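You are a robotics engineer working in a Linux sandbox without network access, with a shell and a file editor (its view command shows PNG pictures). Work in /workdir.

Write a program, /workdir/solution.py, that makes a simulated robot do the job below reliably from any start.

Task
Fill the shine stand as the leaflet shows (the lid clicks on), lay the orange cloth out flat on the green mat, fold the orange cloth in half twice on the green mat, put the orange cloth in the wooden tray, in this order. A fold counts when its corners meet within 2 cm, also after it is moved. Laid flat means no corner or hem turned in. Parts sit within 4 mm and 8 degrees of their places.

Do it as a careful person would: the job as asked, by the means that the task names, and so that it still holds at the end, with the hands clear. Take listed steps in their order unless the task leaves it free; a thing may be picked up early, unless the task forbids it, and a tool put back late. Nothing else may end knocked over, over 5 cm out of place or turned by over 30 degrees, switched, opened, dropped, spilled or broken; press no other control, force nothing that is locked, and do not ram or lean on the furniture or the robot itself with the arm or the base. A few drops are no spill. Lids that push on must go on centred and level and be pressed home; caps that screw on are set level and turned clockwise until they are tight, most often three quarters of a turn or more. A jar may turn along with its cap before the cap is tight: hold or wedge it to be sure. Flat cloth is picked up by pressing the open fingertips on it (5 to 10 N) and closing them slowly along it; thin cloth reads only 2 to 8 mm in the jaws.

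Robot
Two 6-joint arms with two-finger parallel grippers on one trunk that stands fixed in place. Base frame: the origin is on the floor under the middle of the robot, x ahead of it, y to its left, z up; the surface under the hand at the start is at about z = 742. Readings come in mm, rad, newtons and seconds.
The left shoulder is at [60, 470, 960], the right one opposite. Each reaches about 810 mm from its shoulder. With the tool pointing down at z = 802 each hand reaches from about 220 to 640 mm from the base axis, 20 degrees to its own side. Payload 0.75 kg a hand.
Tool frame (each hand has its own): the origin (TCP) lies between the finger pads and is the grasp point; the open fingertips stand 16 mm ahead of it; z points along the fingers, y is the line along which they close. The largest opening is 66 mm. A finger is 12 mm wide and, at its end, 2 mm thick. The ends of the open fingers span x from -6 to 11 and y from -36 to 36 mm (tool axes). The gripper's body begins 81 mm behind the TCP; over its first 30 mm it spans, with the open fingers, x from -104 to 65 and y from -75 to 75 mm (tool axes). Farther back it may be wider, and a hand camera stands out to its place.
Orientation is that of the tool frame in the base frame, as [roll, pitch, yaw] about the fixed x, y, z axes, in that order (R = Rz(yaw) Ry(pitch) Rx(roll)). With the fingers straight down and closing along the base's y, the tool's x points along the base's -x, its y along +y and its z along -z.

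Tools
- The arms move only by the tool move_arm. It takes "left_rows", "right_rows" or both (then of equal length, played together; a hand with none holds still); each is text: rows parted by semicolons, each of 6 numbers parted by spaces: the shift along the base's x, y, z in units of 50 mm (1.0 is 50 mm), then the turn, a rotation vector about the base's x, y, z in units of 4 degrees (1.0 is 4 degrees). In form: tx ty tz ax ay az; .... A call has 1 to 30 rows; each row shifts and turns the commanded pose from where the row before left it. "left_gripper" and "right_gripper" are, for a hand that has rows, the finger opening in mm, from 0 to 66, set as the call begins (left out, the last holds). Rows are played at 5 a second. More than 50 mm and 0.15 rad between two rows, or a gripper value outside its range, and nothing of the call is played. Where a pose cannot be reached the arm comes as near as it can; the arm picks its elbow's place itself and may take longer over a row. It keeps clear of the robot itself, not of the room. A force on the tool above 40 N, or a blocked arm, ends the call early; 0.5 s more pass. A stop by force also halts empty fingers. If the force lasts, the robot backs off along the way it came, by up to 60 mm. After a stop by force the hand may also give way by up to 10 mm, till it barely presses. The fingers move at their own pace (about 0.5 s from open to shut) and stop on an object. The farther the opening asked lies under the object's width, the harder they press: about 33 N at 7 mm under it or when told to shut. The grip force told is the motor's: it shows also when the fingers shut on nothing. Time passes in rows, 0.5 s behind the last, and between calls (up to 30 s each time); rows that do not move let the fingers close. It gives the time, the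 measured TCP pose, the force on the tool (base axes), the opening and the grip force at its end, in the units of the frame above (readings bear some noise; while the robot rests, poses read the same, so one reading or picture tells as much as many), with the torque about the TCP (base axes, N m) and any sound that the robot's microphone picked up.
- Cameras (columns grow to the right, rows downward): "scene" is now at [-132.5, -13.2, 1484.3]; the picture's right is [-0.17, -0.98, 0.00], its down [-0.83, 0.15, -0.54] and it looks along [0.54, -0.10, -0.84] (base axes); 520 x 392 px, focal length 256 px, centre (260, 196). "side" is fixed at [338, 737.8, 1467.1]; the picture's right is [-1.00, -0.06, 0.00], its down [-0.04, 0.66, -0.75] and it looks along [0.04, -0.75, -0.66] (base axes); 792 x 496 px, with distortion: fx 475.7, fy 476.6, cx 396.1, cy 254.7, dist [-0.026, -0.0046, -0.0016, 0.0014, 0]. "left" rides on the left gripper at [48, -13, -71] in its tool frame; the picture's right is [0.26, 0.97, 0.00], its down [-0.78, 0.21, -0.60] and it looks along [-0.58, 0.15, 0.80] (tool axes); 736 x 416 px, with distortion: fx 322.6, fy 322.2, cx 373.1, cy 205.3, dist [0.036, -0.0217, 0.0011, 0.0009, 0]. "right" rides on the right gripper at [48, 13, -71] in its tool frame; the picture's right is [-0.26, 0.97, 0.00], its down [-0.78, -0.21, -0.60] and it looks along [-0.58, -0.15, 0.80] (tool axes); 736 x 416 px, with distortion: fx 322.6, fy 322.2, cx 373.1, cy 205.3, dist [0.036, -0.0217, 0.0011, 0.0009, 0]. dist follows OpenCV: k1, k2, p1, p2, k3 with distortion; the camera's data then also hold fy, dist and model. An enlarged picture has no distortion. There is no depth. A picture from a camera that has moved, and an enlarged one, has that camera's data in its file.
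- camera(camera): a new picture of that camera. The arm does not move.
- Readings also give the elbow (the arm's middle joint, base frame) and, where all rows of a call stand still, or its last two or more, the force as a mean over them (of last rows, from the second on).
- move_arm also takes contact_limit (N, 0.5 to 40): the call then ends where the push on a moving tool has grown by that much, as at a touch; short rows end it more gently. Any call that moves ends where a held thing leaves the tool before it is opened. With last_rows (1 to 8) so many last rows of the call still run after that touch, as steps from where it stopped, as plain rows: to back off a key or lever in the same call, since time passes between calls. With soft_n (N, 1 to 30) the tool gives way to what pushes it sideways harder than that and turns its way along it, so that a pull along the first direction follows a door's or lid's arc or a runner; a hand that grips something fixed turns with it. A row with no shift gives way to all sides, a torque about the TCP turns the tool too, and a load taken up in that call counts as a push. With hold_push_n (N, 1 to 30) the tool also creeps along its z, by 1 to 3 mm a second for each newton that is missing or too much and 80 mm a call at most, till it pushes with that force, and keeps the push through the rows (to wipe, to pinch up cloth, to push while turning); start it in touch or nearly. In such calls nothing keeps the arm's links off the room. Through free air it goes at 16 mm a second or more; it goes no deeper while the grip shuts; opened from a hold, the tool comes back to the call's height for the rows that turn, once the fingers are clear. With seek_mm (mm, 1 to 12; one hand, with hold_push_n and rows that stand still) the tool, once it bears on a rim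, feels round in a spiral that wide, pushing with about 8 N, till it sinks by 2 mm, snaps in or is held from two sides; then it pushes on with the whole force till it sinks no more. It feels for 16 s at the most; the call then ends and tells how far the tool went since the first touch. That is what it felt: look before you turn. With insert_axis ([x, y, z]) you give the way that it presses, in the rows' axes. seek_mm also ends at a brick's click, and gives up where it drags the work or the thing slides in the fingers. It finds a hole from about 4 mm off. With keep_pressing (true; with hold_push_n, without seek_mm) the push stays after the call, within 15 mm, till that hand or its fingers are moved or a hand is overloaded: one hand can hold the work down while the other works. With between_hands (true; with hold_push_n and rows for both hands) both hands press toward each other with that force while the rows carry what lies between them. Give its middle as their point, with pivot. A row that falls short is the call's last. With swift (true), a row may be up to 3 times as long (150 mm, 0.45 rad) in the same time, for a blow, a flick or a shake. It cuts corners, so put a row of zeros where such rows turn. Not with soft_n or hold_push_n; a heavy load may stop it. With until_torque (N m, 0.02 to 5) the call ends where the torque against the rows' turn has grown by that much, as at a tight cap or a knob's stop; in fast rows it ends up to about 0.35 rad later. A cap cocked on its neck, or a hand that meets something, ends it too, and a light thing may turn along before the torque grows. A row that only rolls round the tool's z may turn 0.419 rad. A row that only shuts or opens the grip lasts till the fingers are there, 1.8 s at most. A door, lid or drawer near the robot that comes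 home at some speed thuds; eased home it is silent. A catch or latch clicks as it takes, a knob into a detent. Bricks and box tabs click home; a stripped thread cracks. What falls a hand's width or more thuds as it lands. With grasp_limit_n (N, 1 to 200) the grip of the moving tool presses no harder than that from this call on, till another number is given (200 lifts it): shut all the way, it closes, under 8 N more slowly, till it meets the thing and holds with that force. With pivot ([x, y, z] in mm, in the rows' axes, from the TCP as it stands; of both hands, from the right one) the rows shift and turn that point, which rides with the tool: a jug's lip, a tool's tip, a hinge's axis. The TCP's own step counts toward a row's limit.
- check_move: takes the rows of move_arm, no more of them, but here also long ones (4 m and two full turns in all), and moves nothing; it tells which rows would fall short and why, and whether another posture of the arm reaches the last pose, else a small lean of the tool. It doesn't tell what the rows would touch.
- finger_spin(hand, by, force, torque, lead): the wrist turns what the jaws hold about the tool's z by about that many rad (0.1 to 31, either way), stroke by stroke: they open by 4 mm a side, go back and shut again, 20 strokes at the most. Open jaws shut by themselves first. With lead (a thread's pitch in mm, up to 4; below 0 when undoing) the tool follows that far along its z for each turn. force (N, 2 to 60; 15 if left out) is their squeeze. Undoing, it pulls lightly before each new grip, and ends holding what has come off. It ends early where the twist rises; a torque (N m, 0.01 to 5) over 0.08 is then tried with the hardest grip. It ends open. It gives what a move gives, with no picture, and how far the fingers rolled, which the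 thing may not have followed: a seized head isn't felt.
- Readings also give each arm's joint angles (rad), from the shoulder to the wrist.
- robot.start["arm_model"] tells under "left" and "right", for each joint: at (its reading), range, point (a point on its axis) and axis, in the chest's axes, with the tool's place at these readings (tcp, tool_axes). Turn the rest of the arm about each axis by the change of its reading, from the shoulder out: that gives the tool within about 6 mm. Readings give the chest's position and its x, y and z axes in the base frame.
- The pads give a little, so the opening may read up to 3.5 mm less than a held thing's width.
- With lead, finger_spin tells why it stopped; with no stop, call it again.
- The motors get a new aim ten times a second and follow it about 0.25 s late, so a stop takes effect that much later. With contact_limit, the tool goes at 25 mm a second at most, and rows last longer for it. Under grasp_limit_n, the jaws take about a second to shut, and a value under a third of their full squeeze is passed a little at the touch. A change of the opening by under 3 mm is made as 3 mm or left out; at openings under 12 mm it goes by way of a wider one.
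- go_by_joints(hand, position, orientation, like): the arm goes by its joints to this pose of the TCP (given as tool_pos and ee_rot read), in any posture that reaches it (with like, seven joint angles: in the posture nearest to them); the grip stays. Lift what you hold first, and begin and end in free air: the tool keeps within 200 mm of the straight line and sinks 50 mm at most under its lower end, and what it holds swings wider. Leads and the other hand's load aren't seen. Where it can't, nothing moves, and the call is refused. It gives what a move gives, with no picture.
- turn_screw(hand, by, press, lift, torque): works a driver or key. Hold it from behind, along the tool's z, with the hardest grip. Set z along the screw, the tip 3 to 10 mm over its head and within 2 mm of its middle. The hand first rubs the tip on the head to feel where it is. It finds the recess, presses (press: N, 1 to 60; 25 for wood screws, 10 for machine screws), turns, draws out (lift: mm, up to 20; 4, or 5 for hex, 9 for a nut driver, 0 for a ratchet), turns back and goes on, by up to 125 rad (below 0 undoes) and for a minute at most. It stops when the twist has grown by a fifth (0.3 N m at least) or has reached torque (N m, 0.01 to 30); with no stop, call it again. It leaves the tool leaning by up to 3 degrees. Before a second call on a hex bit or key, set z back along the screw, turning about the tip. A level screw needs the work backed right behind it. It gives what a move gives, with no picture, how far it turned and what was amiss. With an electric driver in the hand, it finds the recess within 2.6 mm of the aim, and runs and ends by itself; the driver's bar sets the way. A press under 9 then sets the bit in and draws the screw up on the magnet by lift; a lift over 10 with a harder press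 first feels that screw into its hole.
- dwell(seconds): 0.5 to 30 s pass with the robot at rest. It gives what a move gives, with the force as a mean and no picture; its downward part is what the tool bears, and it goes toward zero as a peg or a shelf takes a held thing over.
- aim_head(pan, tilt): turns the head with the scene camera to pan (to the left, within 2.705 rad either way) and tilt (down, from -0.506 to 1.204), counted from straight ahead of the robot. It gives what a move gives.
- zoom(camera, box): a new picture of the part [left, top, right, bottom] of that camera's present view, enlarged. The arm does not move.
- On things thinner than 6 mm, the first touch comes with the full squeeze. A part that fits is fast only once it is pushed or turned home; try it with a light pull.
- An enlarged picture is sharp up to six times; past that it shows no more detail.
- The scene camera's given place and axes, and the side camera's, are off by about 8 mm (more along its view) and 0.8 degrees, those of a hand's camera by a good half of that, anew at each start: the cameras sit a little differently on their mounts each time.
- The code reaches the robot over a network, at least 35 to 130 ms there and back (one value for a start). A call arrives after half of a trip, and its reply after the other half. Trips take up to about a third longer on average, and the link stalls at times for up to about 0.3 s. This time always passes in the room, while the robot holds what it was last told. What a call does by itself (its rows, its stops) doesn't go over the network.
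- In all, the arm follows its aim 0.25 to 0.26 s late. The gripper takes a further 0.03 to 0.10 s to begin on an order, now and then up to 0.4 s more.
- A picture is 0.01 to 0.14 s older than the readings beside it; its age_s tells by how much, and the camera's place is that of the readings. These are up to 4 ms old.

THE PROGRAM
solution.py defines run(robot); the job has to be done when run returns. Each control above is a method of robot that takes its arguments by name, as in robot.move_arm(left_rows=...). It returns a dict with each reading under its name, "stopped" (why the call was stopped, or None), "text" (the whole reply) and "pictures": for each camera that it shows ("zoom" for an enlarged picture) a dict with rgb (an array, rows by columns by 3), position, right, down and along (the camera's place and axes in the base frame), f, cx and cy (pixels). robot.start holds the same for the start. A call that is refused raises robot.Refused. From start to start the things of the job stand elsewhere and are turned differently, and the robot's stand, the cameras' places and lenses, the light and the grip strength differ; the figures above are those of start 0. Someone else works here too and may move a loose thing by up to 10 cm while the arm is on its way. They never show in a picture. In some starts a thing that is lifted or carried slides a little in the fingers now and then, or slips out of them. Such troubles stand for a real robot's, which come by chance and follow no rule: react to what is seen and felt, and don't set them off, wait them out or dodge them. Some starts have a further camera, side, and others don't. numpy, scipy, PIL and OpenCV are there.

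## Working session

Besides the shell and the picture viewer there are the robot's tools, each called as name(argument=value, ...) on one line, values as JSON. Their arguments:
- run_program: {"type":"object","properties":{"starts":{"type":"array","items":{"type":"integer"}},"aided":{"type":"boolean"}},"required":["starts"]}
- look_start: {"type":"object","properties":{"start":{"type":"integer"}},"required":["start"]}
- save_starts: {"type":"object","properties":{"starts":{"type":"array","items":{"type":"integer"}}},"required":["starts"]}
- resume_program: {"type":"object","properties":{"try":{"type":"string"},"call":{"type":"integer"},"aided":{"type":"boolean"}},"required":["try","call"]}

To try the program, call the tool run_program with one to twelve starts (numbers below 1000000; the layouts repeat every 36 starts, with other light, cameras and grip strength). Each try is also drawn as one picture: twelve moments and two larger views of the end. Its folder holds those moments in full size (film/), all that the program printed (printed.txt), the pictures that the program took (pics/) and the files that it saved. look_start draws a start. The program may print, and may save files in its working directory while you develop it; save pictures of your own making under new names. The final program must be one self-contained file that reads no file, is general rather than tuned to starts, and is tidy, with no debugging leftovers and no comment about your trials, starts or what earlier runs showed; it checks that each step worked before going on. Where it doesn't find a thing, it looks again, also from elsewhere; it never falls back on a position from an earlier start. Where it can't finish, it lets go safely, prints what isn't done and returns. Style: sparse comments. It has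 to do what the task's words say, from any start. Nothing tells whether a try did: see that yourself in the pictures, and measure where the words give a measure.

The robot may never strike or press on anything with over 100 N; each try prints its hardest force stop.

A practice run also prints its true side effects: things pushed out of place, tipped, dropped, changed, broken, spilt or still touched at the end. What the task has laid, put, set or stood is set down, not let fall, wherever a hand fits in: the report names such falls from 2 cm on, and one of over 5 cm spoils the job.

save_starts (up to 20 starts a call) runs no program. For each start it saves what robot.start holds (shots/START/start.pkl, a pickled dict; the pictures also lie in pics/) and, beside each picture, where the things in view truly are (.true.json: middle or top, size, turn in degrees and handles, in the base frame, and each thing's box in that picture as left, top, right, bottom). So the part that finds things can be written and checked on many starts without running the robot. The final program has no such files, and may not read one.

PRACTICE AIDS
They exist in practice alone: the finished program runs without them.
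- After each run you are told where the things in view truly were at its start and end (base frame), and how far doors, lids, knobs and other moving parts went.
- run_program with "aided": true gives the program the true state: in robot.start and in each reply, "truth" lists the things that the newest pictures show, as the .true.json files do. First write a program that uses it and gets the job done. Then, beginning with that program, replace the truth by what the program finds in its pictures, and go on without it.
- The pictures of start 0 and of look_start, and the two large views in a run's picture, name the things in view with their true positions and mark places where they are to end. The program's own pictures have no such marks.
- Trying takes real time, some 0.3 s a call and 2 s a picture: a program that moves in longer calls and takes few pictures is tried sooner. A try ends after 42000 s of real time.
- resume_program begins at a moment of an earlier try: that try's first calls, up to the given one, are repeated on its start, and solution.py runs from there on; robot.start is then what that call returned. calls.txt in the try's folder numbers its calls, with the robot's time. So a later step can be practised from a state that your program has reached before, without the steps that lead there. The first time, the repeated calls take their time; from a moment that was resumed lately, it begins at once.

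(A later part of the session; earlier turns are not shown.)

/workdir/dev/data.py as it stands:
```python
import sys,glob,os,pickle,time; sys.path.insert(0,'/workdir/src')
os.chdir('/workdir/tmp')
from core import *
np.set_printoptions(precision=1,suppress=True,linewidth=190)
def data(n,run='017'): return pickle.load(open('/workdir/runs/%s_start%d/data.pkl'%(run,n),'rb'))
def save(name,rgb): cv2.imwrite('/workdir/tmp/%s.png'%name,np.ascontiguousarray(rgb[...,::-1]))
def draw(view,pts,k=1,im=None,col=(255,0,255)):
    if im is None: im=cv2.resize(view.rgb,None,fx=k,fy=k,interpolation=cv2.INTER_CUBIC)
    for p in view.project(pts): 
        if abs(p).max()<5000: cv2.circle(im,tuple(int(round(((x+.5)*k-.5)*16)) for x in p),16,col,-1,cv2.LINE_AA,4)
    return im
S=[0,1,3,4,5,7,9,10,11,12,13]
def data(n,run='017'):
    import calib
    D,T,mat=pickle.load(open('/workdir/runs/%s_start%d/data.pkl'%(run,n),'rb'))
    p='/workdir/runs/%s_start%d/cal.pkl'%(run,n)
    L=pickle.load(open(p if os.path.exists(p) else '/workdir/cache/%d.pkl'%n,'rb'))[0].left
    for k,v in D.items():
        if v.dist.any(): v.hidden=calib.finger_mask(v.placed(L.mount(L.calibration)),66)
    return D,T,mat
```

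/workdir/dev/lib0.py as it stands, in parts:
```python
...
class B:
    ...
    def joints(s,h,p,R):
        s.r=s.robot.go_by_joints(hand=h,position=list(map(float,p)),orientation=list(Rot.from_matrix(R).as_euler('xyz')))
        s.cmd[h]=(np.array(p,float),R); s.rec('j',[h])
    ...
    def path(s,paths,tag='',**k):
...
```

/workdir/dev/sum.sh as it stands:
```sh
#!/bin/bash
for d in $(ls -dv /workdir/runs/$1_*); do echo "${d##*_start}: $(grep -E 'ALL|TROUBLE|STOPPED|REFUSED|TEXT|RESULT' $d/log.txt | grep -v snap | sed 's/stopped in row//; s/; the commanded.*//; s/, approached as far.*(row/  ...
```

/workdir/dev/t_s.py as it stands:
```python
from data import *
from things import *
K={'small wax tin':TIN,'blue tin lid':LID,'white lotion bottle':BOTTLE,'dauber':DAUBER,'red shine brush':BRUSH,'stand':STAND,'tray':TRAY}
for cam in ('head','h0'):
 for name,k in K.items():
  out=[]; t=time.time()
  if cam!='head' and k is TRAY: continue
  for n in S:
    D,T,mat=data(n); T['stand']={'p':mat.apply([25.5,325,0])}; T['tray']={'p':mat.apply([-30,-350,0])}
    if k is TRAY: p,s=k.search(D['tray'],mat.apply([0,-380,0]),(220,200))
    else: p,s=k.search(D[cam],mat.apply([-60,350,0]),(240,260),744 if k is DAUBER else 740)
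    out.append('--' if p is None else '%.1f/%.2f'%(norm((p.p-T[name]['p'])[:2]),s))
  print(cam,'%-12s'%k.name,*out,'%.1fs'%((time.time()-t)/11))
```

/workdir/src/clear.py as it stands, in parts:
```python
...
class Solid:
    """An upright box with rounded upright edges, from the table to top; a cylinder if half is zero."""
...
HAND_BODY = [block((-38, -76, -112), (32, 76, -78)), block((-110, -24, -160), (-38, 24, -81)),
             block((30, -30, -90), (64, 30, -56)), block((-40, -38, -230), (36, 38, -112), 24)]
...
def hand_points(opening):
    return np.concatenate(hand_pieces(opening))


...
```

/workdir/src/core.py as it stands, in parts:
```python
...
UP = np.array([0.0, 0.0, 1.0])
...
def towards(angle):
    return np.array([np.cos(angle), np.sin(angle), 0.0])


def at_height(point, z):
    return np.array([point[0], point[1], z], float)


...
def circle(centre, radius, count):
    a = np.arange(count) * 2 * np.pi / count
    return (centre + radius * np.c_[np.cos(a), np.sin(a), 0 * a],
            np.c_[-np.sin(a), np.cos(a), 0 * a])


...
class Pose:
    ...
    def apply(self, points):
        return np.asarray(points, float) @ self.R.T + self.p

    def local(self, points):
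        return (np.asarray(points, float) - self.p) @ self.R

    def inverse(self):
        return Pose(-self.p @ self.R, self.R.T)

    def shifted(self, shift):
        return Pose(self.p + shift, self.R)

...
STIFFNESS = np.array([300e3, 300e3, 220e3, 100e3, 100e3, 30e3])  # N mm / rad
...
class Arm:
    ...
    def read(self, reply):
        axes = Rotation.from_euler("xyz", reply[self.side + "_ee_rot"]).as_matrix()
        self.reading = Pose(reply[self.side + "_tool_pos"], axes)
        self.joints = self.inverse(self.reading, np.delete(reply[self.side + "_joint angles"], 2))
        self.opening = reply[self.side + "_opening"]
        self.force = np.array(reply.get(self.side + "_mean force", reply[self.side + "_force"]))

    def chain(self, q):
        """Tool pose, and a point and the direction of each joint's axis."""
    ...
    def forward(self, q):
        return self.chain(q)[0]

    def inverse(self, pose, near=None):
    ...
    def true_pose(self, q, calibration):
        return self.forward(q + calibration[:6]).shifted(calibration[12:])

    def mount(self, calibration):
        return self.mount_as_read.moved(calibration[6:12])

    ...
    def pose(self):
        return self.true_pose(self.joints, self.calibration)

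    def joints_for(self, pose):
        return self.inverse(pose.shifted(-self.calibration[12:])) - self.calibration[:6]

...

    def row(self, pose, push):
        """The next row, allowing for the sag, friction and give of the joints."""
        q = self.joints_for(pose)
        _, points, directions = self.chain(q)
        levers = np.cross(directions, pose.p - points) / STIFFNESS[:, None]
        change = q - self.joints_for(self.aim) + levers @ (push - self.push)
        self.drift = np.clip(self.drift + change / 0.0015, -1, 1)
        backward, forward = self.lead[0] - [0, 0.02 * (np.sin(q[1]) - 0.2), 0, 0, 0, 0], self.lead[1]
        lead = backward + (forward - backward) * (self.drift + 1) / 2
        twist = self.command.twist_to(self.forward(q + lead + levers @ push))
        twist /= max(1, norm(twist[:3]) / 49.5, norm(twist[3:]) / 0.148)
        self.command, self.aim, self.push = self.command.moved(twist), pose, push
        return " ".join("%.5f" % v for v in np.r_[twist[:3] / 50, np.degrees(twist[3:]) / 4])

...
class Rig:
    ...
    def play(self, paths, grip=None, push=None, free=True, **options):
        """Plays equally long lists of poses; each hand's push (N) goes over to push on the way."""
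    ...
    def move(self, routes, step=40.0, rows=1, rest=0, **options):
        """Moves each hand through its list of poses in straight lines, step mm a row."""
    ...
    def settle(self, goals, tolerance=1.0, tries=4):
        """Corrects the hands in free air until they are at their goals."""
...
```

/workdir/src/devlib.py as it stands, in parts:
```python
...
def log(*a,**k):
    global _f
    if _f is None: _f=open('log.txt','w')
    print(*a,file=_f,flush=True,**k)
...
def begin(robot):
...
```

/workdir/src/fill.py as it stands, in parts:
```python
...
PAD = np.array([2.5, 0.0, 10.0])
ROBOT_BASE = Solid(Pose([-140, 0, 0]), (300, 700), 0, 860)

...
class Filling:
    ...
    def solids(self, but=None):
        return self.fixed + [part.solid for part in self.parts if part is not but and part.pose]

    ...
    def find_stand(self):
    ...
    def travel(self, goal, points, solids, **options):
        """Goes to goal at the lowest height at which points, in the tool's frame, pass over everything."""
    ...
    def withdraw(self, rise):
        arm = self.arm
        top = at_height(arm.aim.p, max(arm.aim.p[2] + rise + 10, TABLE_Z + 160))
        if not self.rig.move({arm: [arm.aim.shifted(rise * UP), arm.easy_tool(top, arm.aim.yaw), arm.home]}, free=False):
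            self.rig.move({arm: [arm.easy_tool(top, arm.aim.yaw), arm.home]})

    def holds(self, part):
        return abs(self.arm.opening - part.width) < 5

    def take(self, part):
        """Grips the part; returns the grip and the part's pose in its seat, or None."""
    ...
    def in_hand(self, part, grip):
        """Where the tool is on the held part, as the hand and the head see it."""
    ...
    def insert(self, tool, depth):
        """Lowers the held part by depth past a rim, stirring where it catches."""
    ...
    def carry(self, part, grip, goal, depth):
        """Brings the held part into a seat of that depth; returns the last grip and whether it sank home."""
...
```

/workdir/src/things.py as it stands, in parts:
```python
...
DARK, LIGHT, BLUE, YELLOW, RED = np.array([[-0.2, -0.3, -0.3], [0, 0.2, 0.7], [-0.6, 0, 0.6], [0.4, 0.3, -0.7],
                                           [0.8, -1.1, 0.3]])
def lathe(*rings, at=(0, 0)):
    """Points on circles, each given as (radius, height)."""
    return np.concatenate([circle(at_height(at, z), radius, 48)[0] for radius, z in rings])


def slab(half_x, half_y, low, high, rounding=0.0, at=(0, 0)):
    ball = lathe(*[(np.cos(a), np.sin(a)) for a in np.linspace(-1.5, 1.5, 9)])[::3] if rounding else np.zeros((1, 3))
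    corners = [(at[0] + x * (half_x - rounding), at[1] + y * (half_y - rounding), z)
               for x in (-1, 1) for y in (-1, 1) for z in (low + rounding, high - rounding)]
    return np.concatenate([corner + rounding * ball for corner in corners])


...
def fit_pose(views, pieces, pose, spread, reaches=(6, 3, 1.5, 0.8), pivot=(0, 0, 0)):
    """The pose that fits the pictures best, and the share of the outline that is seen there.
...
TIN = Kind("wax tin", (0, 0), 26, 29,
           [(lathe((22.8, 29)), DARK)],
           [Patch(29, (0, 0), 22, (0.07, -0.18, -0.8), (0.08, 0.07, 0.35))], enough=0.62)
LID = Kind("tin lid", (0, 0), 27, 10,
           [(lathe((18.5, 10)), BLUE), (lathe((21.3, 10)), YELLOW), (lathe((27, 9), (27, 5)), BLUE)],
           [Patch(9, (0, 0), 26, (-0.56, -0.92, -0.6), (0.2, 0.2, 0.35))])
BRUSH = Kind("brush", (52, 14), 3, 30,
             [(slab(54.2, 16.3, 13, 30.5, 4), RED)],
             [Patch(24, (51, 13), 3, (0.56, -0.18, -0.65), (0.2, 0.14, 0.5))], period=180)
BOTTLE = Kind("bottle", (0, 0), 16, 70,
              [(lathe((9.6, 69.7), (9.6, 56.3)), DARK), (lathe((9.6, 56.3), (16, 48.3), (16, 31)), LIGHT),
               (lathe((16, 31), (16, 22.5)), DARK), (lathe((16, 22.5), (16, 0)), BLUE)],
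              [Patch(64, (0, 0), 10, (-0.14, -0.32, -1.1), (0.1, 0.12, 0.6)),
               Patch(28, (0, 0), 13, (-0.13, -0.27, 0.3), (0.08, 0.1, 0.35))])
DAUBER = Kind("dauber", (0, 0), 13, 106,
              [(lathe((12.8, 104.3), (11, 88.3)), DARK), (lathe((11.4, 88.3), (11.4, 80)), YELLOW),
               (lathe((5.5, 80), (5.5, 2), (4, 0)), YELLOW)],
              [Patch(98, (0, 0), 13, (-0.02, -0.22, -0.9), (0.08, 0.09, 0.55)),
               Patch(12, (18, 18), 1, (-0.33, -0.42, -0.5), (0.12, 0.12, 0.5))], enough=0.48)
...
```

run_program(starts=[5,6,12,7,15,16,17,39], aided=true)

```text
start 5: the program ran to its end; ended at 184 s after 135 calls; force stops 0; side effects: none; picture: runs/024_start5/film.png
truly, at the start (base frame, mm): small wax tin middle [346.0, 110.0, 754.0], turned 154.0 degrees; white lotion bottle middle [350.0, 237.0, 775.0], turned -147.0 degrees; red shine brush middle [446.0, 107.0, 756.0], turned 115.0 degrees; dauber middle [455.0, 280.0, 797.0], turned -90.0 degrees; blue tin lid middle [590.0, 302.0, 745.0], turned -35.0 degrees; orange cloth middle [527.0, -128.0, 753.0], its own corners [[588.0, -11.0, 744.0], [685.0, -136.0, 743.0], [512.0, -275.0, 743.0], [336.0, -83.0, 743.0]], 51% lying open; green mat top [545.0, -150.0, 742.0], turned -90.0 degrees; wooden tray top [515.0, -500.0, 745.0], turned -90.0 degrees; steel shank middle [405.0, 400.0, 762.0], turned 0.0 degrees; cork filler middle [510.0, 400.0, 762.0], turned 0.0 degrees; pale heel lift middle [405.0, 491.0, 763.0], turned -90.0 degrees
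truly, at the end (base frame, mm): small wax tin middle [545.0, 225.0, 762.0], turned -175.0 degrees; white lotion bottle middle [545.0, 131.0, 783.0], turned -131.0 degrees; red shine brush middle [607.0, 199.0, 763.0], turned 90.0 degrees; dauber middle [606.0, 110.0, 801.0], turned -90.0 degrees; blue tin lid middle [545.0, 225.0, 774.0], turned 10.0 degrees; orange cloth middle [527.0, -128.0, 753.0], its own corners [[588.0, -11.0, 744.0], [685.0, -136.0, 743.0], [512.0, -275.0, 743.0], [336.0, -83.0, 743.0]], 51% lying open; green mat top [545.0, -150.0, 742.0], turned -90.0 degrees; wooden tray top [515.0, -500.0, 745.0], turned -90.0 degrees; pale heel lift middle [405.0, 491.0, 763.0], turned -90.0 degrees; steel shank middle [405.0, 400.0, 762.0], turned 0.0 degrees; dark heel lift middle [405.0, 586.0, 763.0], turned -90.0 degrees; dark heel lift middle [510.0, 491.0, 763.0], turned -90.0 degrees; cork filler middle [510.0, 400.0, 762.0], turned 0.0 degrees; pale heel lift middle [510.0, 586.0, 763.0], turned -90.0 degrees; wooden tray middle [515.0, -500.0, 753.0], turned -90.0 degrees; steel toe plate middle [616.0, 488.0, 761.0], turned -90.0 degrees

start 6: the program ran to its end; ended at 189 s after 137 calls; force stops 0; side effects: none; picture: runs/024_start6/film.png
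truly, at the start (base frame, mm): small wax tin middle [318.0, 138.0, 756.0], turned -92.0 degrees; white lotion bottle middle [314.0, 367.0, 775.0], turned -25.0 degrees; red shine brush middle [323.0, 255.0, 755.0], turned 140.0 degrees; dauber middle [405.0, 330.0, 797.0], turned -90.0 degrees; blue tin lid middle [543.0, 363.0, 745.0], turned -177.0 degrees; orange cloth middle [486.0, -140.0, 753.0], its own corners [[595.0, -63.0, 744.0], [622.0, -219.0, 743.0], [403.0, -266.0, 743.0], [335.0, -11.0, 743.0]], 52% lying open; green mat top [495.0, -100.0, 742.0], turned -90.0 degrees; wooden tray top [465.0, -450.0, 745.0], turned -90.0 degrees; steel shank middle [355.0, 450.0, 762.0], turned 0.0 degrees; cork filler middle [460.0, 450.0, 762.0], turned 0.0 degrees
truly, at the end (base frame, mm): small wax tin middle [495.0, 275.0, 762.0], turned -76.0 degrees; white lotion bottle middle [496.0, 181.0, 783.0], turned -42.0 degrees; red shine brush middle [555.0, 251.0, 763.0], turned 90.0 degrees; dauber middle [556.0, 160.0, 801.0], turned -104.0 degrees; blue tin lid middle [495.0, 275.0, 774.0], turned -147.0 degrees; orange cloth middle [486.0, -140.0, 753.0], its own corners [[595.0, -63.0, 744.0], [622.0, -219.0, 743.0], [403.0, -266.0, 743.0], [335.0, -11.0, 743.0]], 52% lying open; green mat top [495.0, -100.0, 742.0], turned -90.0 degrees; wooden tray top [465.0, -450.0, 745.0], turned -90.0 degrees; steel shank middle [355.0, 450.0, 762.0], turned 0.0 degrees; pale heel lift middle [355.0, 541.0, 763.0], turned -90.0 degrees; dark heel lift middle [355.0, 636.0, 763.0], turned -90.0 degrees; cork filler middle [460.0, 450.0, 762.0], turned 0.0 degrees; dark heel lift middle [460.0, 541.0, 763.0], turned -90.0 degrees; wooden tray middle [465.0, -450.0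, 753.0], turned -90.0 degrees; pale heel lift middle [460.0, 636.0, 763.0], turned -90.0 degrees; steel toe plate middle [566.0, 538.0, 761.0], turned -90.0 degrees

start 12: the program ran to its end; ended at 217 s after 150 calls; force stops 0; side effects: none; picture: runs/024_start12/film.png
truly, at the start (base frame, mm): small wax tin middle [349.0, 92.0, 754.0], turned -71.0 degrees; white lotion bottle middle [372.0, 274.0, 775.0], turned 178.0 degrees; red shine brush middle [445.0, 120.0, 755.0], turned -109.0 degrees; dauber middle [455.0, 230.0, 797.0], turned -90.0 degrees; blue tin lid middle [451.0, 293.0, 745.0], turned 69.0 degrees; orange cloth middle [505.0, -187.0, 753.0], its own corners [[593.0, -87.0, 744.0], [657.0, -232.0, 743.0], [455.0, -328.0, 743.0], [330.0, -96.0, 743.0]], 52% lying open; green mat top [545.0, -200.0, 742.0], turned -90.0 degrees; wooden tray top [515.0, -550.0, 745.0], turned -90.0 degrees; wooden tray middle [515.0, -550.0, 753.0], turned -90.0 degrees; steel shank middle [405.0, 350.0, 762.0], turned 0.0 degrees
truly, at the end (base frame, mm): small wax tin middle [545.0, 175.0, 762.0], turned -55.0 degrees; white lotion bottle middle [545.0, 81.0, 783.0], turned -167.0 degrees; red shine brush middle [605.0, 151.0, 763.0], turned 90.0 degrees; dauber middle [606.0, 60.0, 801.0], turned -75.0 degrees; blue tin lid middle [545.0, 175.0, 774.0], turned 142.0 degrees; orange cloth middle [505.0, -187.0, 753.0], its own corners [[593.0, -87.0, 744.0], [657.0, -232.0, 743.0], [455.0, -328.0, 743.0], [330.0, -96.0, 743.0]], 52% lying open; green mat top [545.0, -200.0, 742.0], turned -90.0 degrees; wooden tray top [515.0, -550.0, 745.0], turned -90.0 degrees; pale heel lift middle [405.0, 441.0, 763.0], turned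 -90.0 degrees; dark heel lift middle [405.0, 536.0, 763.0], turned -90.0 degrees; steel shank middle [405.0, 350.0, 762.0], turned 0.0 degrees; dark heel lift middle [510.0, 441.0, 763.0], turned -90.0 degrees; pale heel lift middle [510.0, 536.0, 763.0], turned -90.0 degrees; cork filler middle [510.0, 350.0, 762.0], turned 0.0 degrees; wooden tray middle [515.0, -550.0, 753.0], turned -90.0 degrees; steel toe plate middle [616.0, 438.0, 761.0], turned -90.0 degrees

start 7: the program ran to its end; ended at 150 s after 94 calls; force stops 0; side effects: none; picture: runs/024_start7/film.png
truly, at the start (base frame, mm): small wax tin middle [250.0, 124.0, 754.0], turned -81.0 degrees; white lotion bottle middle [274.0, 306.0, 775.0], turned 52.0 degrees; red shine brush middle [348.0, 125.0, 755.0], turned 99.0 degrees; dauber middle [355.0, 280.0, 797.0], turned -90.0 degrees; blue tin lid middle [246.0, 223.0, 745.0], turned 100.0 degrees; orange cloth middle [448.0, -109.0, 753.0], its own corners [[516.0, 4.0, 744.0], [603.0, -128.0, 743.0], [424.0, -259.0, 743.0], [261.0, -54.0, 743.0]], 51% lying open; green mat top [445.0, -150.0, 742.0], turned -90.0 degrees; wooden tray top [415.0, -500.0, 745.0], turned -90.0 degrees; cork filler middle [410.0, 400.0, 762.0], turned 0.0 degrees; steel shank middle [305.0, 400.0, 762.0], turned 0.0 degrees; dark heel lift middle [410.0, 491.0, 763.0], turned -90.0 degrees; pale heel lift middle [305.0, 491.0, 763.0], turned -90.0 degrees; steel toe plate middle [516.0, 488.0, 761.0], turned -90.0 degrees; pale heel lift middle [410.0, 586.0, 763.0], turned -90.0 degrees; dark heel lift middle [305.0, 586.0, 763.0], turned -90.0 degrees
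truly, at the end (base frame, mm): small wax tin middle [446.0, 225.0, 762.0], turned -79.0 degrees; white lotion bottle middle [274.0, 306.0, 775.0], turned 52.0 degrees; red shine brush middle [348.0, 125.0, 755.0], turned 99.0 degrees; dauber middle [355.0, 280.0, 797.0], turned -90.0 degrees; blue tin lid middle [246.0, 223.0, 745.0], turned 100.0 degrees; orange cloth middle [448.0, -109.0, 753.0], its own corners [[516.0, 4.0, 744.0], [603.0, -128.0, 743.0], [424.0, -259.0, 743.0], [261.0, -54.0, 743.0]], 51% lying open; green mat top [445.0, -150.0, 742.0], turned -90.0 degrees; wooden tray top [415.0, -500.0, 745.0], turned -90.0 degrees; pale heel lift middle [305.0, 491.0, 763.0], turned -90.0 degrees; steel shank middle [305.0, 400.0, 762.0], turned 0.0 degrees; dark heel lift middle [305.0, 586.0, 763.0], turned -90.0 degrees; dark heel lift middle [410.0, 491.0, 763.0], turned -90.0 degrees; cork filler middle [410.0, 400.0, 762.0], turned 0.0 degrees; pale heel lift middle [410.0, 586.0, 763.0], turned -90.0 degrees; wooden tray middle [415.0, -500.0, 753.0], turned -90.0 degrees; steel toe plate middle [516.0, 488.0, 761.0], turned -90.0 degrees

start 15: the program ran to its end; ended at 250 s after 186 calls; force stops 0; side effects: none; picture: runs/024_start15/film.png
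truly, at the start (base frame, mm): small wax tin middle [305.0, 127.0, 754.0], turned -74.0 degrees; white lotion bottle middle [270.0, 372.0, 775.0], turned -58.0 degrees; red shine brush middle [381.0, 187.0, 755.0], turned 92.0 degrees; dauber middle [405.0, 280.0, 797.0], turned -90.0 degrees; blue tin lid middle [257.0, 281.0, 745.0], turned 35.0 degrees; orange cloth middle [462.0, -176.0, 753.0], its own corners [[552.0, -78.0, 743.0], [613.0, -224.0, 743.0], [409.0, -318.0, 743.0], [289.0, -78.0, 743.0]], 53% lying open; green mat top [495.0, -150.0, 742.0], turned -90.0 degrees; wooden tray top [465.0, -500.0, 745.0], turned -90.0 degrees; steel shank middle [355.0, 400.0, 762.0], turned 0.0 degrees; cork filler middle [460.0, 400.0, 762.0], turned 0.0 degrees; pale heel lift middle [355.0, 491.0, 763.0], turned -90.0 degrees; dark heel lift middle [460.0, 491.0, 763.0], turned -90.0 degrees; steel toe plate middle [566.0, 488.0, 761.0], turned -90.0 degrees
truly, at the end (base frame, mm): small wax tin middle [495.0, 226.0, 762.0], turned -44.0 degrees; white lotion bottle middle [496.0, 130.0, 783.0], turned -74.0 degrees; red shine brush middle [556.0, 200.0, 763.0], turned 90.0 degrees; dauber middle [555.0, 109.0, 801.0], turned -93.0 degrees; blue tin lid middle [495.0, 226.0, 774.0], turned 50.0 degrees; orange cloth middle [462.0, -176.0, 753.0], its own corners [[552.0, -78.0, 743.0], [613.0, -224.0, 743.0], [409.0, -318.0, 743.0], [289.0, -78.0, 743.0]], 53% lying open; green mat top [495.0, -150.0, 742.0], turned -90.0 degrees; wooden tray top [465.0, -500.0, 745.0], turned -90.0 degrees; pale heel lift middle [355.0, 491.0, 763.0], turned -90.0 degrees; steel shank middle [355.0, 400.0, 762.0], turned 0.0 degrees; dark heel lift middle [355.0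, 586.0, 763.0], turned -90.0 degrees; dark heel lift middle [460.0, 491.0, 763.0], turned -90.0 degrees; cork filler middle [460.0, 400.0, 762.0], turned 0.0 degrees; wooden tray middle [465.0, -500.0, 753.0], turned -90.0 degrees; pale heel lift middle [460.0, 586.0, 763.0], turned -90.0 degrees; steel toe plate middle [566.0, 488.0, 761.0], turned -90.0 degrees

start 16: the program ran to its end; ended at 233 s after 167 calls; force stops 0; side effects: none; picture: runs/024_start16/film.png
truly, at the start (base frame, mm): small wax tin middle [370.0, 123.0, 754.0], turned -35.0 degrees; white lotion bottle middle [333.0, 210.0, 775.0], turned 98.0 degrees; red shine brush middle [458.0, 164.0, 755.0], turned -83.0 degrees; dauber middle [455.0, 280.0, 797.0], turned -90.0 degrees; blue tin lid middle [340.0, 331.0, 745.0], turned -174.0 degrees; orange cloth middle [585.0, -178.0, 753.0], its own corners [[694.0, -101.0, 744.0], [722.0, -257.0, 743.0], [508.0, -303.0, 743.0], [433.0, -51.0, 743.0]], 52% lying open; green mat top [545.0, -150.0, 742.0], turned -90.0 degrees; wooden tray top [515.0, -500.0, 745.0], turned -90.0 degrees; steel shank middle [405.0, 400.0, 762.0], turned 0.0 degrees; cork filler middle [510.0, 400.0, 762.0], turned 0.0 degrees
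truly, at the end (base frame, mm): small wax tin middle [545.0, 226.0, 762.0], turned -31.0 degrees; white lotion bottle middle [545.0, 130.0, 783.0], turned 113.0 degrees; red shine brush middle [607.0, 200.0, 763.0], turned -90.0 degrees; dauber middle [606.0, 109.0, 801.0], turned -93.0 degrees; blue tin lid middle [545.0, 226.0, 774.0], turned -129.0 degrees; orange cloth middle [585.0, -178.0, 753.0], its own corners [[694.0, -101.0, 744.0], [722.0, -257.0, 743.0], [508.0, -303.0, 743.0], [433.0, -51.0, 743.0]], 52% lying open; green mat top [545.0, -150.0, 742.0], turned -90.0 degrees; wooden tray top [515.0, -500.0, 745.0], turned -90.0 degrees; pale heel lift middle [405.0, 491.0, 763.0], turned -90.0 degrees; steel shank middle [405.0, 400.0, 762.0], turned 0.0 degrees; dark heel lift middle [405.0, 586.0, 763.0], turned -90.0 degrees; dark heel lift middle [510.0, 491.0, 763.0], turned -90.0 degrees; cork filler middle [510.0, 400.0, 762.0], turned 0.0 degrees; pale heel lift middle [510.0, 586.0, 763.0], turned -90.0 degrees; wooden tray middle [515.0, -500.0, 753.0], turned -90.0 degrees; steel toe plate middle [616.0, 488.0, 761.0], turned -90.0 degrees

start 17: the program ran to its end; ended at 224 s after 156 calls; force stops 0; side effects: none; picture: runs/024_start17/film.png
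truly, at the start (base frame, mm): small wax tin middle [301.0, 134.0, 756.0], turned 109.0 degrees; white lotion bottle middle [296.0, 389.0, 775.0], turned -10.0 degrees; red shine brush middle [397.0, 216.0, 755.0], turned 93.0 degrees; dauber middle [405.0, 330.0, 797.0], turned -90.0 degrees; blue tin lid middle [315.0, 254.0, 745.0], turned 102.0 degrees; orange cloth middle [494.0, -130.0, 753.0], its own corners [[604.0, -54.0, 744.0], [631.0, -209.0, 743.0], [413.0, -253.0, 743.0], [347.0, 1.0, 743.0]], 52% lying open; green mat top [495.0, -100.0, 742.0], turned -90.0 degrees; wooden tray top [465.0, -450.0, 745.0], turned -90.0 degrees; steel shank middle [355.0, 450.0, 762.0], turned 0.0 degrees; cork filler middle [460.0, 450.0, 762.0], turned 0.0 degrees; wooden tray middle [465.0, -450.0, 753.0], turned -90.0 degrees; pale heel lift middle [355.0, 541.0, 763.0], turned -90.0 degrees; dark heel lift middle [460.0, 541.0, 763.0], turned -90.0 degrees
truly, at the end (base frame, mm): small wax tin middle [495.0, 276.0, 762.0], turned 141.0 degrees; white lotion bottle middle [495.0, 180.0, 783.0], turned -25.0 degrees; red shine brush middle [556.0, 250.0, 763.0], turned 90.0 degrees; dauber middle [557.0, 159.0, 801.0], turned -105.0 degrees; blue tin lid middle [495.0, 276.0, 774.0], turned 118.0 degrees; orange cloth middle [494.0, -130.0, 753.0], its own corners [[604.0, -54.0, 744.0], [631.0, -209.0, 743.0], [413.0, -253.0, 743.0], [347.0, 1.0, 743.0]], 52% lying open; green mat top [495.0, -100.0, 742.0], turned -90.0 degrees; wooden tray top [465.0, -450.0, 745.0], turned -90.0 degrees; steel shank middle [355.0, 450.0, 762.0], turned 0.0 degrees; pale heel lift middle [355.0, 541.0, 763.0], turned -90.0 degrees; dark heel lift middle [355.0, 636.0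, 763.0], turned -90.0 degrees; cork filler middle [460.0, 450.0, 762.0], turned 0.0 degrees; dark heel lift middle [460.0, 541.0, 763.0], turned -90.0 degrees; wooden tray middle [465.0, -450.0, 753.0], turned -90.0 degrees; pale heel lift middle [460.0, 636.0, 763.0], turned -90.0 degrees; steel toe plate middle [566.0, 538.0, 761.0], turned -90.0 degrees

start 39: the program ran to its end; ended at 285 s after 197 calls; force stops 0; side effects: none; picture: runs/024_start39/film.png
truly, at the start (base frame, mm): small wax tin middle [305.0, 183.0, 754.0], turned 148.0 degrees; white lotion bottle middle [502.0, 366.0, 775.0], turned 154.0 degrees; red shine brush middle [406.0, 233.0, 755.0], turned -81.0 degrees; dauber middle [405.0, 330.0, 797.0], turned -90.0 degrees; blue tin lid middle [332.0, 305.0, 745.0], turned -2.0 degrees; orange cloth middle [461.0, -101.0, 753.0], its own corners [[550.0, -1.0, 744.0], [613.0, -147.0, 743.0], [410.0, -242.0, 743.0], [287.0, -7.0, 743.0]], 52% lying open; green mat top [495.0, -100.0, 742.0], turned -90.0 degrees; wooden tray top [465.0, -450.0, 745.0], turned -90.0 degrees; steel shank middle [355.0, 450.0, 762.0], turned 0.0 degrees; cork filler middle [460.0, 450.0, 762.0], turned 0.0 degrees; pale heel lift middle [355.0, 541.0, 763.0], turned -90.0 degrees; dark heel lift middle [460.0, 541.0, 763.0], turned -90.0 degrees
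truly, at the end (base frame, mm): small wax tin middle [495.0, 274.0, 762.0], turned 179.0 degrees; white lotion bottle middle [495.0, 181.0, 783.0], turned 140.0 degrees; red shine brush middle [556.0, 251.0, 763.0], turned -90.0 degrees; dauber middle [556.0, 159.0, 801.0], turned -105.0 degrees; blue tin lid middle [495.0, 274.0, 774.0], turned -3.0 degrees; orange cloth middle [461.0, -101.0, 753.0], its own corners [[550.0, -1.0, 744.0], [613.0, -147.0, 743.0], [410.0, -242.0, 743.0], [287.0, -7.0, 743.0]], 52% lying open; green mat top [495.0, -100.0, 742.0], turned -90.0 degrees; wooden tray top [465.0, -450.0, 745.0], turned -90.0 degrees; steel shank middle [355.0, 450.0, 762.0], turned 0.0 degrees; pale heel lift middle [355.0, 541.0, 763.0], turned -90.0 degrees; cork filler middle [460.0, 450.0, 762.0], turned 0.0 degrees; dark heel lift middle [355.0, 636.0, 763.0], turned -90.0 degrees; dark heel lift middle [460.0, 541.0, 763.0], turned -90.0 degrees; wooden tray middle [465.0, -450.0, 753.0], turned -90.0 degrees; pale heel lift middle [460.0, 636.0, 763.0], turned -90.0 degrees; steel toe plate middle [566.0, 538.0, 761.0], turned -90.0 degrees
```

```bash
cd /workdir; dev/sum.sh 024 130; for n in 7 15 16 17 39; do cp runs/024_start$n/cal.pkl cache/$n.pkl; done; sed -n '/plan tin lid/,$p' runs/024_start7/log.txt | cut -c1-220 | head -12; grep -h '^stand' runs/024_*/log.txt; for d in $(ls -dv runs/024_*); do echo "${d##*_start}: $(grep -E 'plan|stir|near|placed' $d/log.txt | sed -E 's/^plan (wax |tin )?//; s/ *stir.*/S/; s/ *near ([0-9.]*).*/n\1/; s/ *placed ([0-9.]*).*/p\1/; s/\. */ /g; s/  */ /g' | tr '\n' ' ')"; done
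```

```text
5: ALL FILLED| 
6: ALL FILLED| 
7: TEXT 69 left hand out of reach (row 2: the arm would meet the robot's body; short by 7.0 mm and 0.0 rad)|TEXT 77 left hand out of reach (row 2: the arm would meet the robot's body; short by 7.0 mm and 0.0 rad)|TEXT 84 left hand out of reach (row 2: the arm would meet the robot's body; short by 8.0 mm and 0.0 rad)|TEXT 91 left hand out of reach (row 2: the arm would meet the robot's body; short by 7.0 mm and 0.0 rad)|TROUBLE not put tin lid| 
12: ALL FILLED| 
15: ALL FILLED| 
16: ALL FILLED| 
17: ALL FILLED| 
39: ALL FILLED| 
plan tin lid [8. 9. 5. 0. 0.]
  near 0.87 [-0.3  1.6 -0. ] TRUE 0.3 -1.0 0.0 t0
TEXT 69 left hand out of reach, approached as far as the arm can: row 2 (row 2: the arm would meet the robot's body; short by 7.0 mm and 0.0 rad)
    tin lid 0.98    brush 1.0    bottle 1.0    dauber 0.73
plan tin lid [8. 9. 5. 0. 0.]
  near 0.87 [-0.3  1.2 -0.1] TRUE 0.4 -0.6 0.1 t0
TEXT 77 left hand out of reach, approached as far as the arm can: row 2 (row 2: the arm would meet the robot's body; short by 7.0 mm and 0.0 rad)
    tin lid 0.99    brush 1.0    bottle 1.0    dauber 0.73
plan tin lid [8. 9. 5. 0. 0.]
  near 0.86 [-0.3  1.4 -0.2] TRUE 0.3 -0.8 0.2 t0
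TEXT 84 left hand out of reach, approached as far as the arm can: row 2 (row 2: the arm would meet the robot's body; short by 8.0 mm and 0.0 rad)
    tin lid 0.99    brush 1.0    bottle 1.0    dauber 0.72
stand 0.81 [ 25.5 325.1  -2. ] [ 25.7 325.1  -2. ] 0.03
stand 0.84 [ 25.5 325.2  -2. ] [ 25.6 325.3  -2. ] 0.04
stand 0.82 [ 25.5 325.   -2. ] [ 25.2 325.6  -2. ] 0.11
stand 0.84 [ 25.5 325.1  -2. ] [ 24.9 325.   -2. ] 0.11
stand 0.82 [ 25.5 325.1  -2. ] [ 25.4 325.1  -2. ] 0.05
stand 0.82 [ 25.3 325.1  -2. ] [ 26.2 325.   -2. ] 0.12
stand 0.83 [ 25.4 325.2  -2. ] [ 25.2 324.9  -2. ] 0.08
stand 0.81 [ 25.5 325.2  -2. ] [ 25.8 325.6  -2. ] -0.01
5: tin [16 12 12 0 8 ] n1 0 S p0 74 lid [ 7 10 5 0 8 ] n0 76 p0 82 brush [ -5 9 -3 -12 -16 ] n0 77 p0 73 bottle [14 12 12 0 16 ] n0 96 p0 86 dauber [12 12 11 0 28 ] n0 69 p1 0 
6: tin [17 12 12 0 0 ] n1 0 S S S p0 93 lid [ 8 12 5 0 0 ] n0 87 p0 79 brush [13 12 9 12 0 ] n1 0 S S p0 9 bottle [17 12 12 0 0 ] n0 97 p0 84 dauber [16 12 12 0 8 ] n0 75 p1 0 
7: tin [17 12 12 0 0 ] n0 0 tin [17 12 12 0 0 ] n1 0 p0 99 lid [8 9 5 0 0 ] n0 87 lid [8 9 5 0 0 ] n0 87 lid [8 9 5 0 0 ] n0 86 lid [8 9 5 0 0 ] n0 87 
12: tin [14 12 11 0 8 ] n1 0 S S S S S S p1 0 lid [ 3 4 5 0 16 ] n0 77 p0 83 brush [-13 4 -8 -12 28 ] n0 88 p0 83 bottle [11 10 11 0 22 ] n0 88 p0 85 dauber [ 9 10 9 0 34 ] n0 6 p0 94 
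15: tin [17 12 12 0 0 ] n1 0 p0 99 lid [ 9 12 5 0 0 ] n0 87 p0 8 brush [10 12 7 12 0 ] n1 0 S S S p0 83 bottle [16 12 12 0 8 ] n0 9 p0 82 dauber [15 12 12 0 16 ] n0 85 S S S S S S p0 99 
16: tin [16 12 12 0 8 ] n1 0 S S p0 7 lid [ 7 12 4 0 0 ] n0 84 p0 78 brush [-5 11 -4 0 16 ] n0 85 S S S p0 84 bottle [14 12 12 0 16 ] n0 92 p0 85 dauber [12 12 11 0 28 ] n0 76 p1 0 
17: tin [17 12 12 0 0 ] n1 0 p0 87 lid [ 9 12 5 0 0 ] n0 84 p0 76 brush [14 12 10 12 0 ] n1 0 brush [14 12 10 12 0 ] n0 98 p0 88 bottle [17 12 12 0 0 ] n0 93 p0 75 dauber [16 12 12 0 8 ] n0 76 p1 0 
39: tin [17 12 12 0 0 ] n1 0 S S S S S S S S p0 99 lid [8 7 5 0 0 ] n0 77 S p0 82 brush [11 12 8 12 0 ] n1 0 brush [11 12 8 12 0 ] n1 0 S S S S S S p0 8 bottle [17 12 12 0 0 ] n0 98 p0 84 dauber [15 12 11 0 8 ] n0 78 p0 94 
```

```bash
cd /workdir; f(){ sed 's/ o[0-9.]*$//; s/  */ /g; s/ [0-9]* l / /' | tr '\n' '|'; echo; echo; }; sed -n '/plan wax/,/placed/p' runs/024_start12/log.txt | f;  sed -n '/plan wax/,/placed/p' runs/024_start39/log.txt | f; sed -n '/plan dauber/,/placed/p' runs/024_start15/log.txt | f; sed -n '/plan brush/,/placed/p' runs/024_start39/log.txt | f; sed -n '/plan brush/,/placed/p' runs/024_start17/log.txt | f; head -3 runs/024_start39/log.txt
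```

```text
plan wax tin [14. 12. 11. 0. 8.]| near 1.0 [-1.1 1.3 1.5] TRUE 0.7 -1.4 -2.0 t0| shut 0.2 1.5 -1.3 F0 1 2| in hand 1.0 [ 0.5 -0.1 -0. ] [ 0.2 0.2 -0. ] TRUE 0.6 -0.9 -0.7 t0| down 10.4 2.4 -1.2 4.9 F0 1 8| stir 2.9 -0.8 5.0 F2 -2 -1| down 10.5 3.0 -0.8 5.0 F2 -1 -2| stir 4.5 -0.9 5.0 F6 -3 1| down 10.5 4.5 -0.9 5.0 F5 -3 -1| stir 4.1 -0.7 5.0 F7 -4 0| down 10.5 4.1 -0.9 5.0 F4 -2 -1| stir 4.6 -1.1 4.9 F6 -5 1| down 10.4 4.6 -1.1 4.9 F6 -4 1| stir 5.7 -0.8 4.7 F8 -5 -1| down 10.2 5.4 -0.7 4.7 F8 -4 -1| stir 5.2 -0.7 4.5 F7 -5 0| in hand 1.0 [ 0. 0. -0.1] [-0.1 -2.2 0. ] TRUE 0.6 -0.8 -1.1 t2| down 4.9 -0.0 -0.3 -0.6 F0 1 1| down 1.1 0.1 -0.2 0.7 F-2 2 6| placed 1.0 [ 0.6 -0.8 0.5] [ 0.2 -0.4 -0. ] TRUE 0.7 -1.1 -0.5 t0|

plan wax tin [17. 12. 12. 0. 0.]| near 1.0 [-0.7 0.6 1.2] TRUE -0.2 -0.6 -1.7 t0| shut 0.7 -1.3 0.0 F1 0 4| in hand 1.0 [0.5 0. 0.8] [-0.1 -0. 0. ] TRUE 0.8 -0.8 -1.2 t1| down 9.9 2.3 -0.3 4.4 F0 2 9| stir 2.8 -0.3 4.3 F3 -2 2| down 9.9 3.4 -0.4 4.6 F4 -2 1| stir 1.3 0.3 3.0 F5 -2 2| down 8.4 0.3 0.6 4.6 F-5 2 1| stir 0.5 0.7 2.9 F0 -1 1| down 6.4 0.5 0.8 4.2 F-5 1 4| stir 2.8 0.8 4.7 F5 -3 2| down 6.9 2.8 0.7 4.7 F3 -2 2| stir 2.3 0.8 4.2 F2 -1 5| down 6.4 2.3 0.8 4.5 F-3 1 3| stir 1.9 0.9 4.4 F4 -2 4| in hand 1.0 [ 0.2 -0. -0.6] [ -0.1 -14.3 -0. ] TRUE 0.7 -0.2 -0.6 t14| down 10.6 1.2 -0.7 5.1 F-2 1 6| stir 0.8 -0.7 4.4 F2 -2 2| down 9.8 0.8 -0.7 4.4 F4 -2 2| stir 0.2 -0.4 -1.3 F7 -4 -3| down 1.6 0.1 -0.4 2.0 F-5 1 3| placed 0.99 [ 0.4 -0.3 1. ] [ 1.1 -0.4 0. ] TRUE 1.1 -0.2 -0.5 t0|

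plan dauber [15. 12. 12. 0. 16.]| near 0.85 [ 0.7 0.3 -0.6] TRUE -0.8 -0.4 0.6 t0| shut 1.2 -1.3 0.5 F0 0 3| in hand 0.61 [ 1.3 -0.4 -0.7] [-0.1 -3.6 0. ] TRUE 0.4 -0.3 -0.1 t3| down 29.6 2.1 -0.9 4.1 F0 0 6| stir 2.0 -0.9 4.3 F7 -6 3| down 29.7 2.2 -0.8 4.5 F9 -7 1| stir 3.3 -0.8 4.2 F8 -7 2| down 29.6 2.9 -0.0 4.7 F4 -3 0| stir 5.6 1.5 4.6 F10 -7 2| down 29.4 4.3 2.1 4.5 F0 0 -2| stir 4.3 1.1 4.3 F10 -7 1| down 29.4 3.5 1.7 4.7 F9 -7 1| stir 3.8 2.0 4.6 F9 -6 2| down 29.7 3.1 1.9 5.0 F1 0 -2| stir 3.8 0.2 4.4 F10 -8 2| in hand 0.58 [-0.7 -0. -0.6] [-0.9 5. 0. ] TRUE 0.3 0.2 -0.1 t6| down 22.5 0.9 0.1 -3.0 F0 0 1| down -0.2 1.7 -0.6 1.3 F1 0 6| placed 0.99 [ 0. -0. -0.5] [0. 0. 0.] TRUE -1.1 0.0 0.0 t0|

plan brush [11. 12. 8. 12. 0.]| near 1.0 [-0.8 4.3 3.8] TRUE 0.4 -4.6 -3.8 t0| brush 1.0 bottle 0.91 dauber 0.67|plan brush [11. 12. 8. 12. 0.]| near 1.0 [-0.8 4.2 4. ] TRUE 0.5 -4.4 -4.0 t0| askew 0.83 [ 0.4 0.7 0.6 1.4 -1.5 0.4] TRUE -0.3 -0.6 -0.6 t0| shut -1.2 0.2 0.2 F0 2 3| in hand 0.89 [-0.1 -0.1 -0.5] [-1.8 0.3 -0. ] TRUE 0.2 -0.5 -1.6 t3| down 9.5 1.3 -0.5 4.0 F-2 1 4| stir 1.4 -0.0 2.3 F4 -3 -1| down 7.1 1.4 0.5 3.8 F2 -2 7| stir 1.2 -1.4 3.9 F6 -4 3| down 7.3 0.9 -0.8 4.6 F-2 1 -2| stir 1.2 -1.1 4.4 F6 -4 2| down 7.0 1.3 -1.0 4.4 F6 -4 1| stir 1.4 -0.7 4.3 F6 -3 3| down 7.0 1.3 -0.7 4.6 F-1 1 -1| stir 1.1 -1.3 4.4 F7 -5 2| down 6.9 0.9 -0.6 4.6 F-3 2 -2| stir 1.3 -0.6 4.5 F5 -4 4| in hand 0.89 [ 0.6 -0. -0.9] [-0.3 -3.8 -0.1] TRUE 0.1 -0.7 -1.6 t6| down 4.7 -0.4 1.9 -0.8 F-1 0 1| down 1.4 -0.2 1.6 1.2 F-5 2 4| placed 0.8 [ 0.4 1. -0.6] [-0.2 1.5 -0.5] TRUE 0.0 0.9 0.0 t0|

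plan brush [14. 12. 10. 12. 0.]| near 1.0 [-1.1 3.6 3.7] TRUE 1.4 -3.3 -3.7 t0| brush 1.0 bottle 0.99 dauber 0.71|plan brush [14. 12. 10. 12. 0.]| near 0.98 [-1. 3.3 3.4] TRUE 1.3 -3.0 -3.4 t0| shut -0.6 -0.8 -0.8 F0 -1 5| in hand 0.89 [-3.3 -0.5 1.6] [-0.1 0.9 0.1] TRUE 0.9 0.6 -1.9 t1| down 5.0 -0.2 -0.0 -0.5 F0 1 1| down 2.0 -0.2 0.0 1.5 F0 -1 4| placed 0.88 [-0.5 -0.5 1. ] [-0.4 2.3 -0.4] TRUE 0.6 -0.1 0.0 t0|

left 7 7 [0.36, 0.16, 0.12, 0.32, 0.18, 0.18, 0.18] [-0.3, 0.5, -1.2, 0.0, -0.1, 0.9, 1.2, 0.1, -0.5, 0.7, -0.3, 0.7, -0.7, 0.0, 0.0] 64 0.19
right 7 7 [0.19, 0.43, 0.34, 0.51, 0.27, 0.3, 0.3] [1.4, 0.8, -0.3, -1.8, -1.0, 2.1, 0.3, 0.7, 0.5, 1.2, -0.6, -0.5, -0.5, 0.2, 0.4] 64 0.26
state cal at call 28
```

```bash
cd /workdir; cat > dev/t_dim2.py <<'E'
import sys; sys.path.insert(0,'/workdir/dev')
from data import *
from things import *
def load(n): 
    out=[]
    for d in sorted(glob.glob('/workdir/runs/02[34]_*')):
        fs=sorted(glob.glob(d+'/k* %s near.pkl'%n))
        if fs: out.append(pickle.load(open(fs[-1],'rb')))
    return out
def score(D,pieces,turn=0):
    r=[fit_pose([v],pieces,Pose(at_height(p.p,740),p.R),[2,2,2,0,0,turn]) for v,p in D]
    r=[(p.p[2]-740,s) for p,s in r if s>.3]; r=np.array(r); return '%d z %.1f+-%.1f sup %.2f'%(len(r),np.median(r[:,0]),r[:,0].std(),r[:,1].mean())
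D=load('wax tin')
for r in (22.8,23,23.2): print('tin',r,score(D,[(lathe((r,29)),DARK)]))
D=load('brush')
for a in [(54.2,16.3,13,30.5,4),(55,17,13,30,4),(55,17.5,13,30,4),(55,17.5,13,30,5),(55,17.5,14,30,3),(55,17.3,12,30,4)]: print('brush',a,score(D,[(slab(*a),RED)],.03))
for n,k in (('tin lid',LID),('bottle',BOTTLE),('dauber',DAUBER)): print(n,score(load(n),k.pieces))
E
python3 dev/t_dim2.py
python3 - <<'E'
import sys; sys.path.insert(0,'/workdir/dev')
from data import *
import json
for l in open('/workdir/runs/024_start7/calls.txt').readlines()[64:70]: print(l[:260])
v,p=pickle.load(open(sorted(glob.glob('/workdir/runs/024_start7/k*lid near.pkl'))[0],'rb'))
from clear import *
L=pickle.load(open('/workdir/cache/7.pkl','rb'))[0].left
t=v.pose@L.mount(L.calibration).inverse(); print(t.p,t.yaw*57,L.calibration[12:],L.joints_for(t)*57)
t=L.forward(L.joints_for(t))
for h in HAND_BODY: q=t.apply(h); print(q.min(0),q.max(0))
E
```

```text
tin 22.8 20 z 1.3+-0.7 sup 1.00
tin 23 20 z 0.3+-0.7 sup 1.00
tin 23.2 20 z -0.5+-0.7 sup 1.00
brush (54.2, 16.3, 13, 30.5, 4) 17 z 3.8+-0.9 sup 0.93
brush (55, 17, 13, 30, 4) 17 z -0.6+-0.4 sup 0.93
brush (55, 17.5, 13, 30, 4) 17 z -3.3+-0.6 sup 0.93
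brush (55, 17.5, 13, 30, 5) 17 z -2.4+-0.7 sup 0.93
brush (55, 17.5, 14, 30, 3) 17 z -4.1+-0.6 sup 0.90
brush (55, 17.3, 12, 30, 4) 17 z -2.1+-0.6 sup 0.95
tin lid 20 z -0.8+-0.8 sup 0.82
bottle 17 z -0.1+-0.6 sup 0.95
dauber 17 z 3.9+-0.6 sup 0.73
65 98.3 s move_arm

66 98.3 s camera

67 99.2 s move_arm

68 100.2 s move_arm

69 101.2 s move_arm

70 102.0 s go_by_joints

[249.2 222.9 780.9] -267.9529281282982 [ 1.5 -2.4  2.4] [ 53.7  16.8 128.9  -1.6  32.6 141.6]
[166.5 183.6 856.1] [322.5 261.4 893.1]
[221.1 256.2 860.1] [274.3 330.7 940. ]
[211.1 154.  835. ] [273.5 191.1 870.2]
[201.9 181.6 890.8] [ 284.   261.6 1010.3]
```

```bash
cd /workdir; python3 - <<'E'
p='/workdir/src/things.py'; s=open(p).read()
s=s.replace("lathe((22.8, 29))","lathe((23.05, 29))").replace("slab(54.2, 16.3, 13, 30.5, 4)","slab(54.9, 16.9, 12.5, 30, 4)").replace("lathe((12.8, 104.3), (11, 88.3))","lathe((13, 105.5), (11.4, 88.3))")
open(p,'w').write(s)
p='/workdir/src/core.py'; s=open(p).read()
s=s.replace('''    def row(self, pose, push):
        """The next row, allowing for the sag, friction and give of the joints."""
        q = self.joints_for(pose)
        _, points, directions = self.chain(q)
        levers = np.cross(directions, pose.p - points) / STIFFNESS[:, None]
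''','''    def give(self, pose):
        """How far each joint yields to a force at the tool."""
        _, points, directions = self.chain(self.joints_for(pose))
        return np.cross(directions, pose.p - points) / STIFFNESS[:, None]

    def straining(self, pose, force):
        """The pose to aim at so as to push with force while held at pose."""
        return self.true_pose(self.joints_for(pose) + self.give(pose) @ force, self.calibration)

    def row(self, pose, push):
        """The next row, allowing for the sag, friction and give of the joints."""
        q, levers = self.joints_for(pose), self.give(pose)
''')
open(p,'w').write(s)
p='/workdir/src/fill.py'; s=open(p).read()
s=s.replace("Solid(Pose([-140, 0, 0]), (300, 700), 0, 860)","Solid(Pose([-120, 0, 0]), (300, 700), 0, 870)")
open(p,'w').write(s)
E
python3 dev/t_dim2.py | tail -1; python3 dev/t_s.py | head -5
cp solution.py dev/fill024.py
cat > solution.py <<'E'
import sys; sys.path.insert(0,'/workdir/src')
from fill import *
def run(robot):
    rig,mat=begin(robot); f=Filling(rig,mat); f.find_stand(); arm=f.arm
    for part in (f.tin,f.brush):
        t=None
        while not t:
            t=f.take(part)
            if t:
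                grip,goal=t; rig.move({arm:[arm.aim.shifted(12*UP)]},step=8,free=False)
                f.travel((goal@grip).shifted(22*UP),np.r_[hand_points(part.width),grip.local(part.points)],f.solids(part))
                if not f.holds(part): t=None
            if not t: f.withdraw(30)
        for k in range(18):
            mode=k%3; off=2.2*towards((k//3)*np.pi/3)
            if k%3==0: grip=f.in_hand(part,grip)
            tool=(goal@grip).shifted(off)
            rig.move({arm:[tool.shifted(14*UP)]},step=5,rest=1); rig.settle({arm:tool.shifted(13*UP)},.8,2)
            rig.move({arm:[tool.shifted(6*UP)]},step=2.5,rest=1,free=False)
            out=[(arm.pose.p-tool.p+off).round(1).tolist()]
            for r in (1.5,2.5,3.5):
                h=arm.pose.p[2]-tool.p[2]
                if h<7.5: break
                rim=tool.shifted(h*UP); ways=list(circle(np.zeros(3),1,8)[0])+[np.zeros(3)]
                if mode==0: rig.play({arm:[tool.shifted(5.5*UP+r*w) for w in ways]},push=-UP)
                if mode==1: rig.play({arm:[arm.straining(rim.shifted(r*w),4*w-4*UP) for w in ways]},free=False)
                if mode==2: rig.play({arm:[arm.straining(rim.shifted(r*w),2*w-5*UP) for w in list(circle(np.zeros(3),1,12)[0])+[np.zeros(3)]]},free=False)
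                out.append((arm.pose.p-tool.p+off).round(1).tolist())
            log('RES',part.kind.name,mode,k//3,out)
            rig.move({arm:[(goal@grip).shifted(22*UP)]},step=5,rest=3,free=False)
        f.carry(part,grip,goal,10); rig.move({arm:[arm.aim]},grip=min(66,part.width+10),free=False); part.pose=goal; f.withdraw(40)
E
```

```text
dauber 17 z 1.0+-0.7 sup 0.64
head wax tin      2.7/1.00 0.6/1.00 0.7/1.00 0.6/0.71 0.7/1.00 0.8/1.00 0.7/1.00 0.7/1.00 1.2/1.00 0.4/1.00 0.6/1.00 0.1s
head tin lid      5.3/0.62 0.8/0.95 0.3/1.00 0.6/1.00 1.3/0.95 0.6/0.99 0.7/1.00 0.3/1.00 0.6/1.00 0.7/0.91 0.5/1.00 0.1s
head bottle       3.2/0.98 0.3/0.94 0.1/0.90 0.4/0.99 0.6/1.00 0.6/0.98 0.7/0.91 0.2/0.98 0.5/0.99 0.3/0.99 0.3/0.99 0.1s
head dauber       5.4/0.61 1.2/0.58 0.9/0.58 1.2/0.55 1.4/0.62 1.2/0.64 1.5/0.59 1.2/0.61 1.4/0.59 1.5/0.63 1.6/0.64 0.1s
head brush        2.4/0.88 0.7/0.99 0.7/0.88 1.3/0.83 1.1/0.97 0.6/0.97 0.7/0.84 0.2/0.97 0.5/0.88 0.1/0.86 0.4/0.99 0.2s
```

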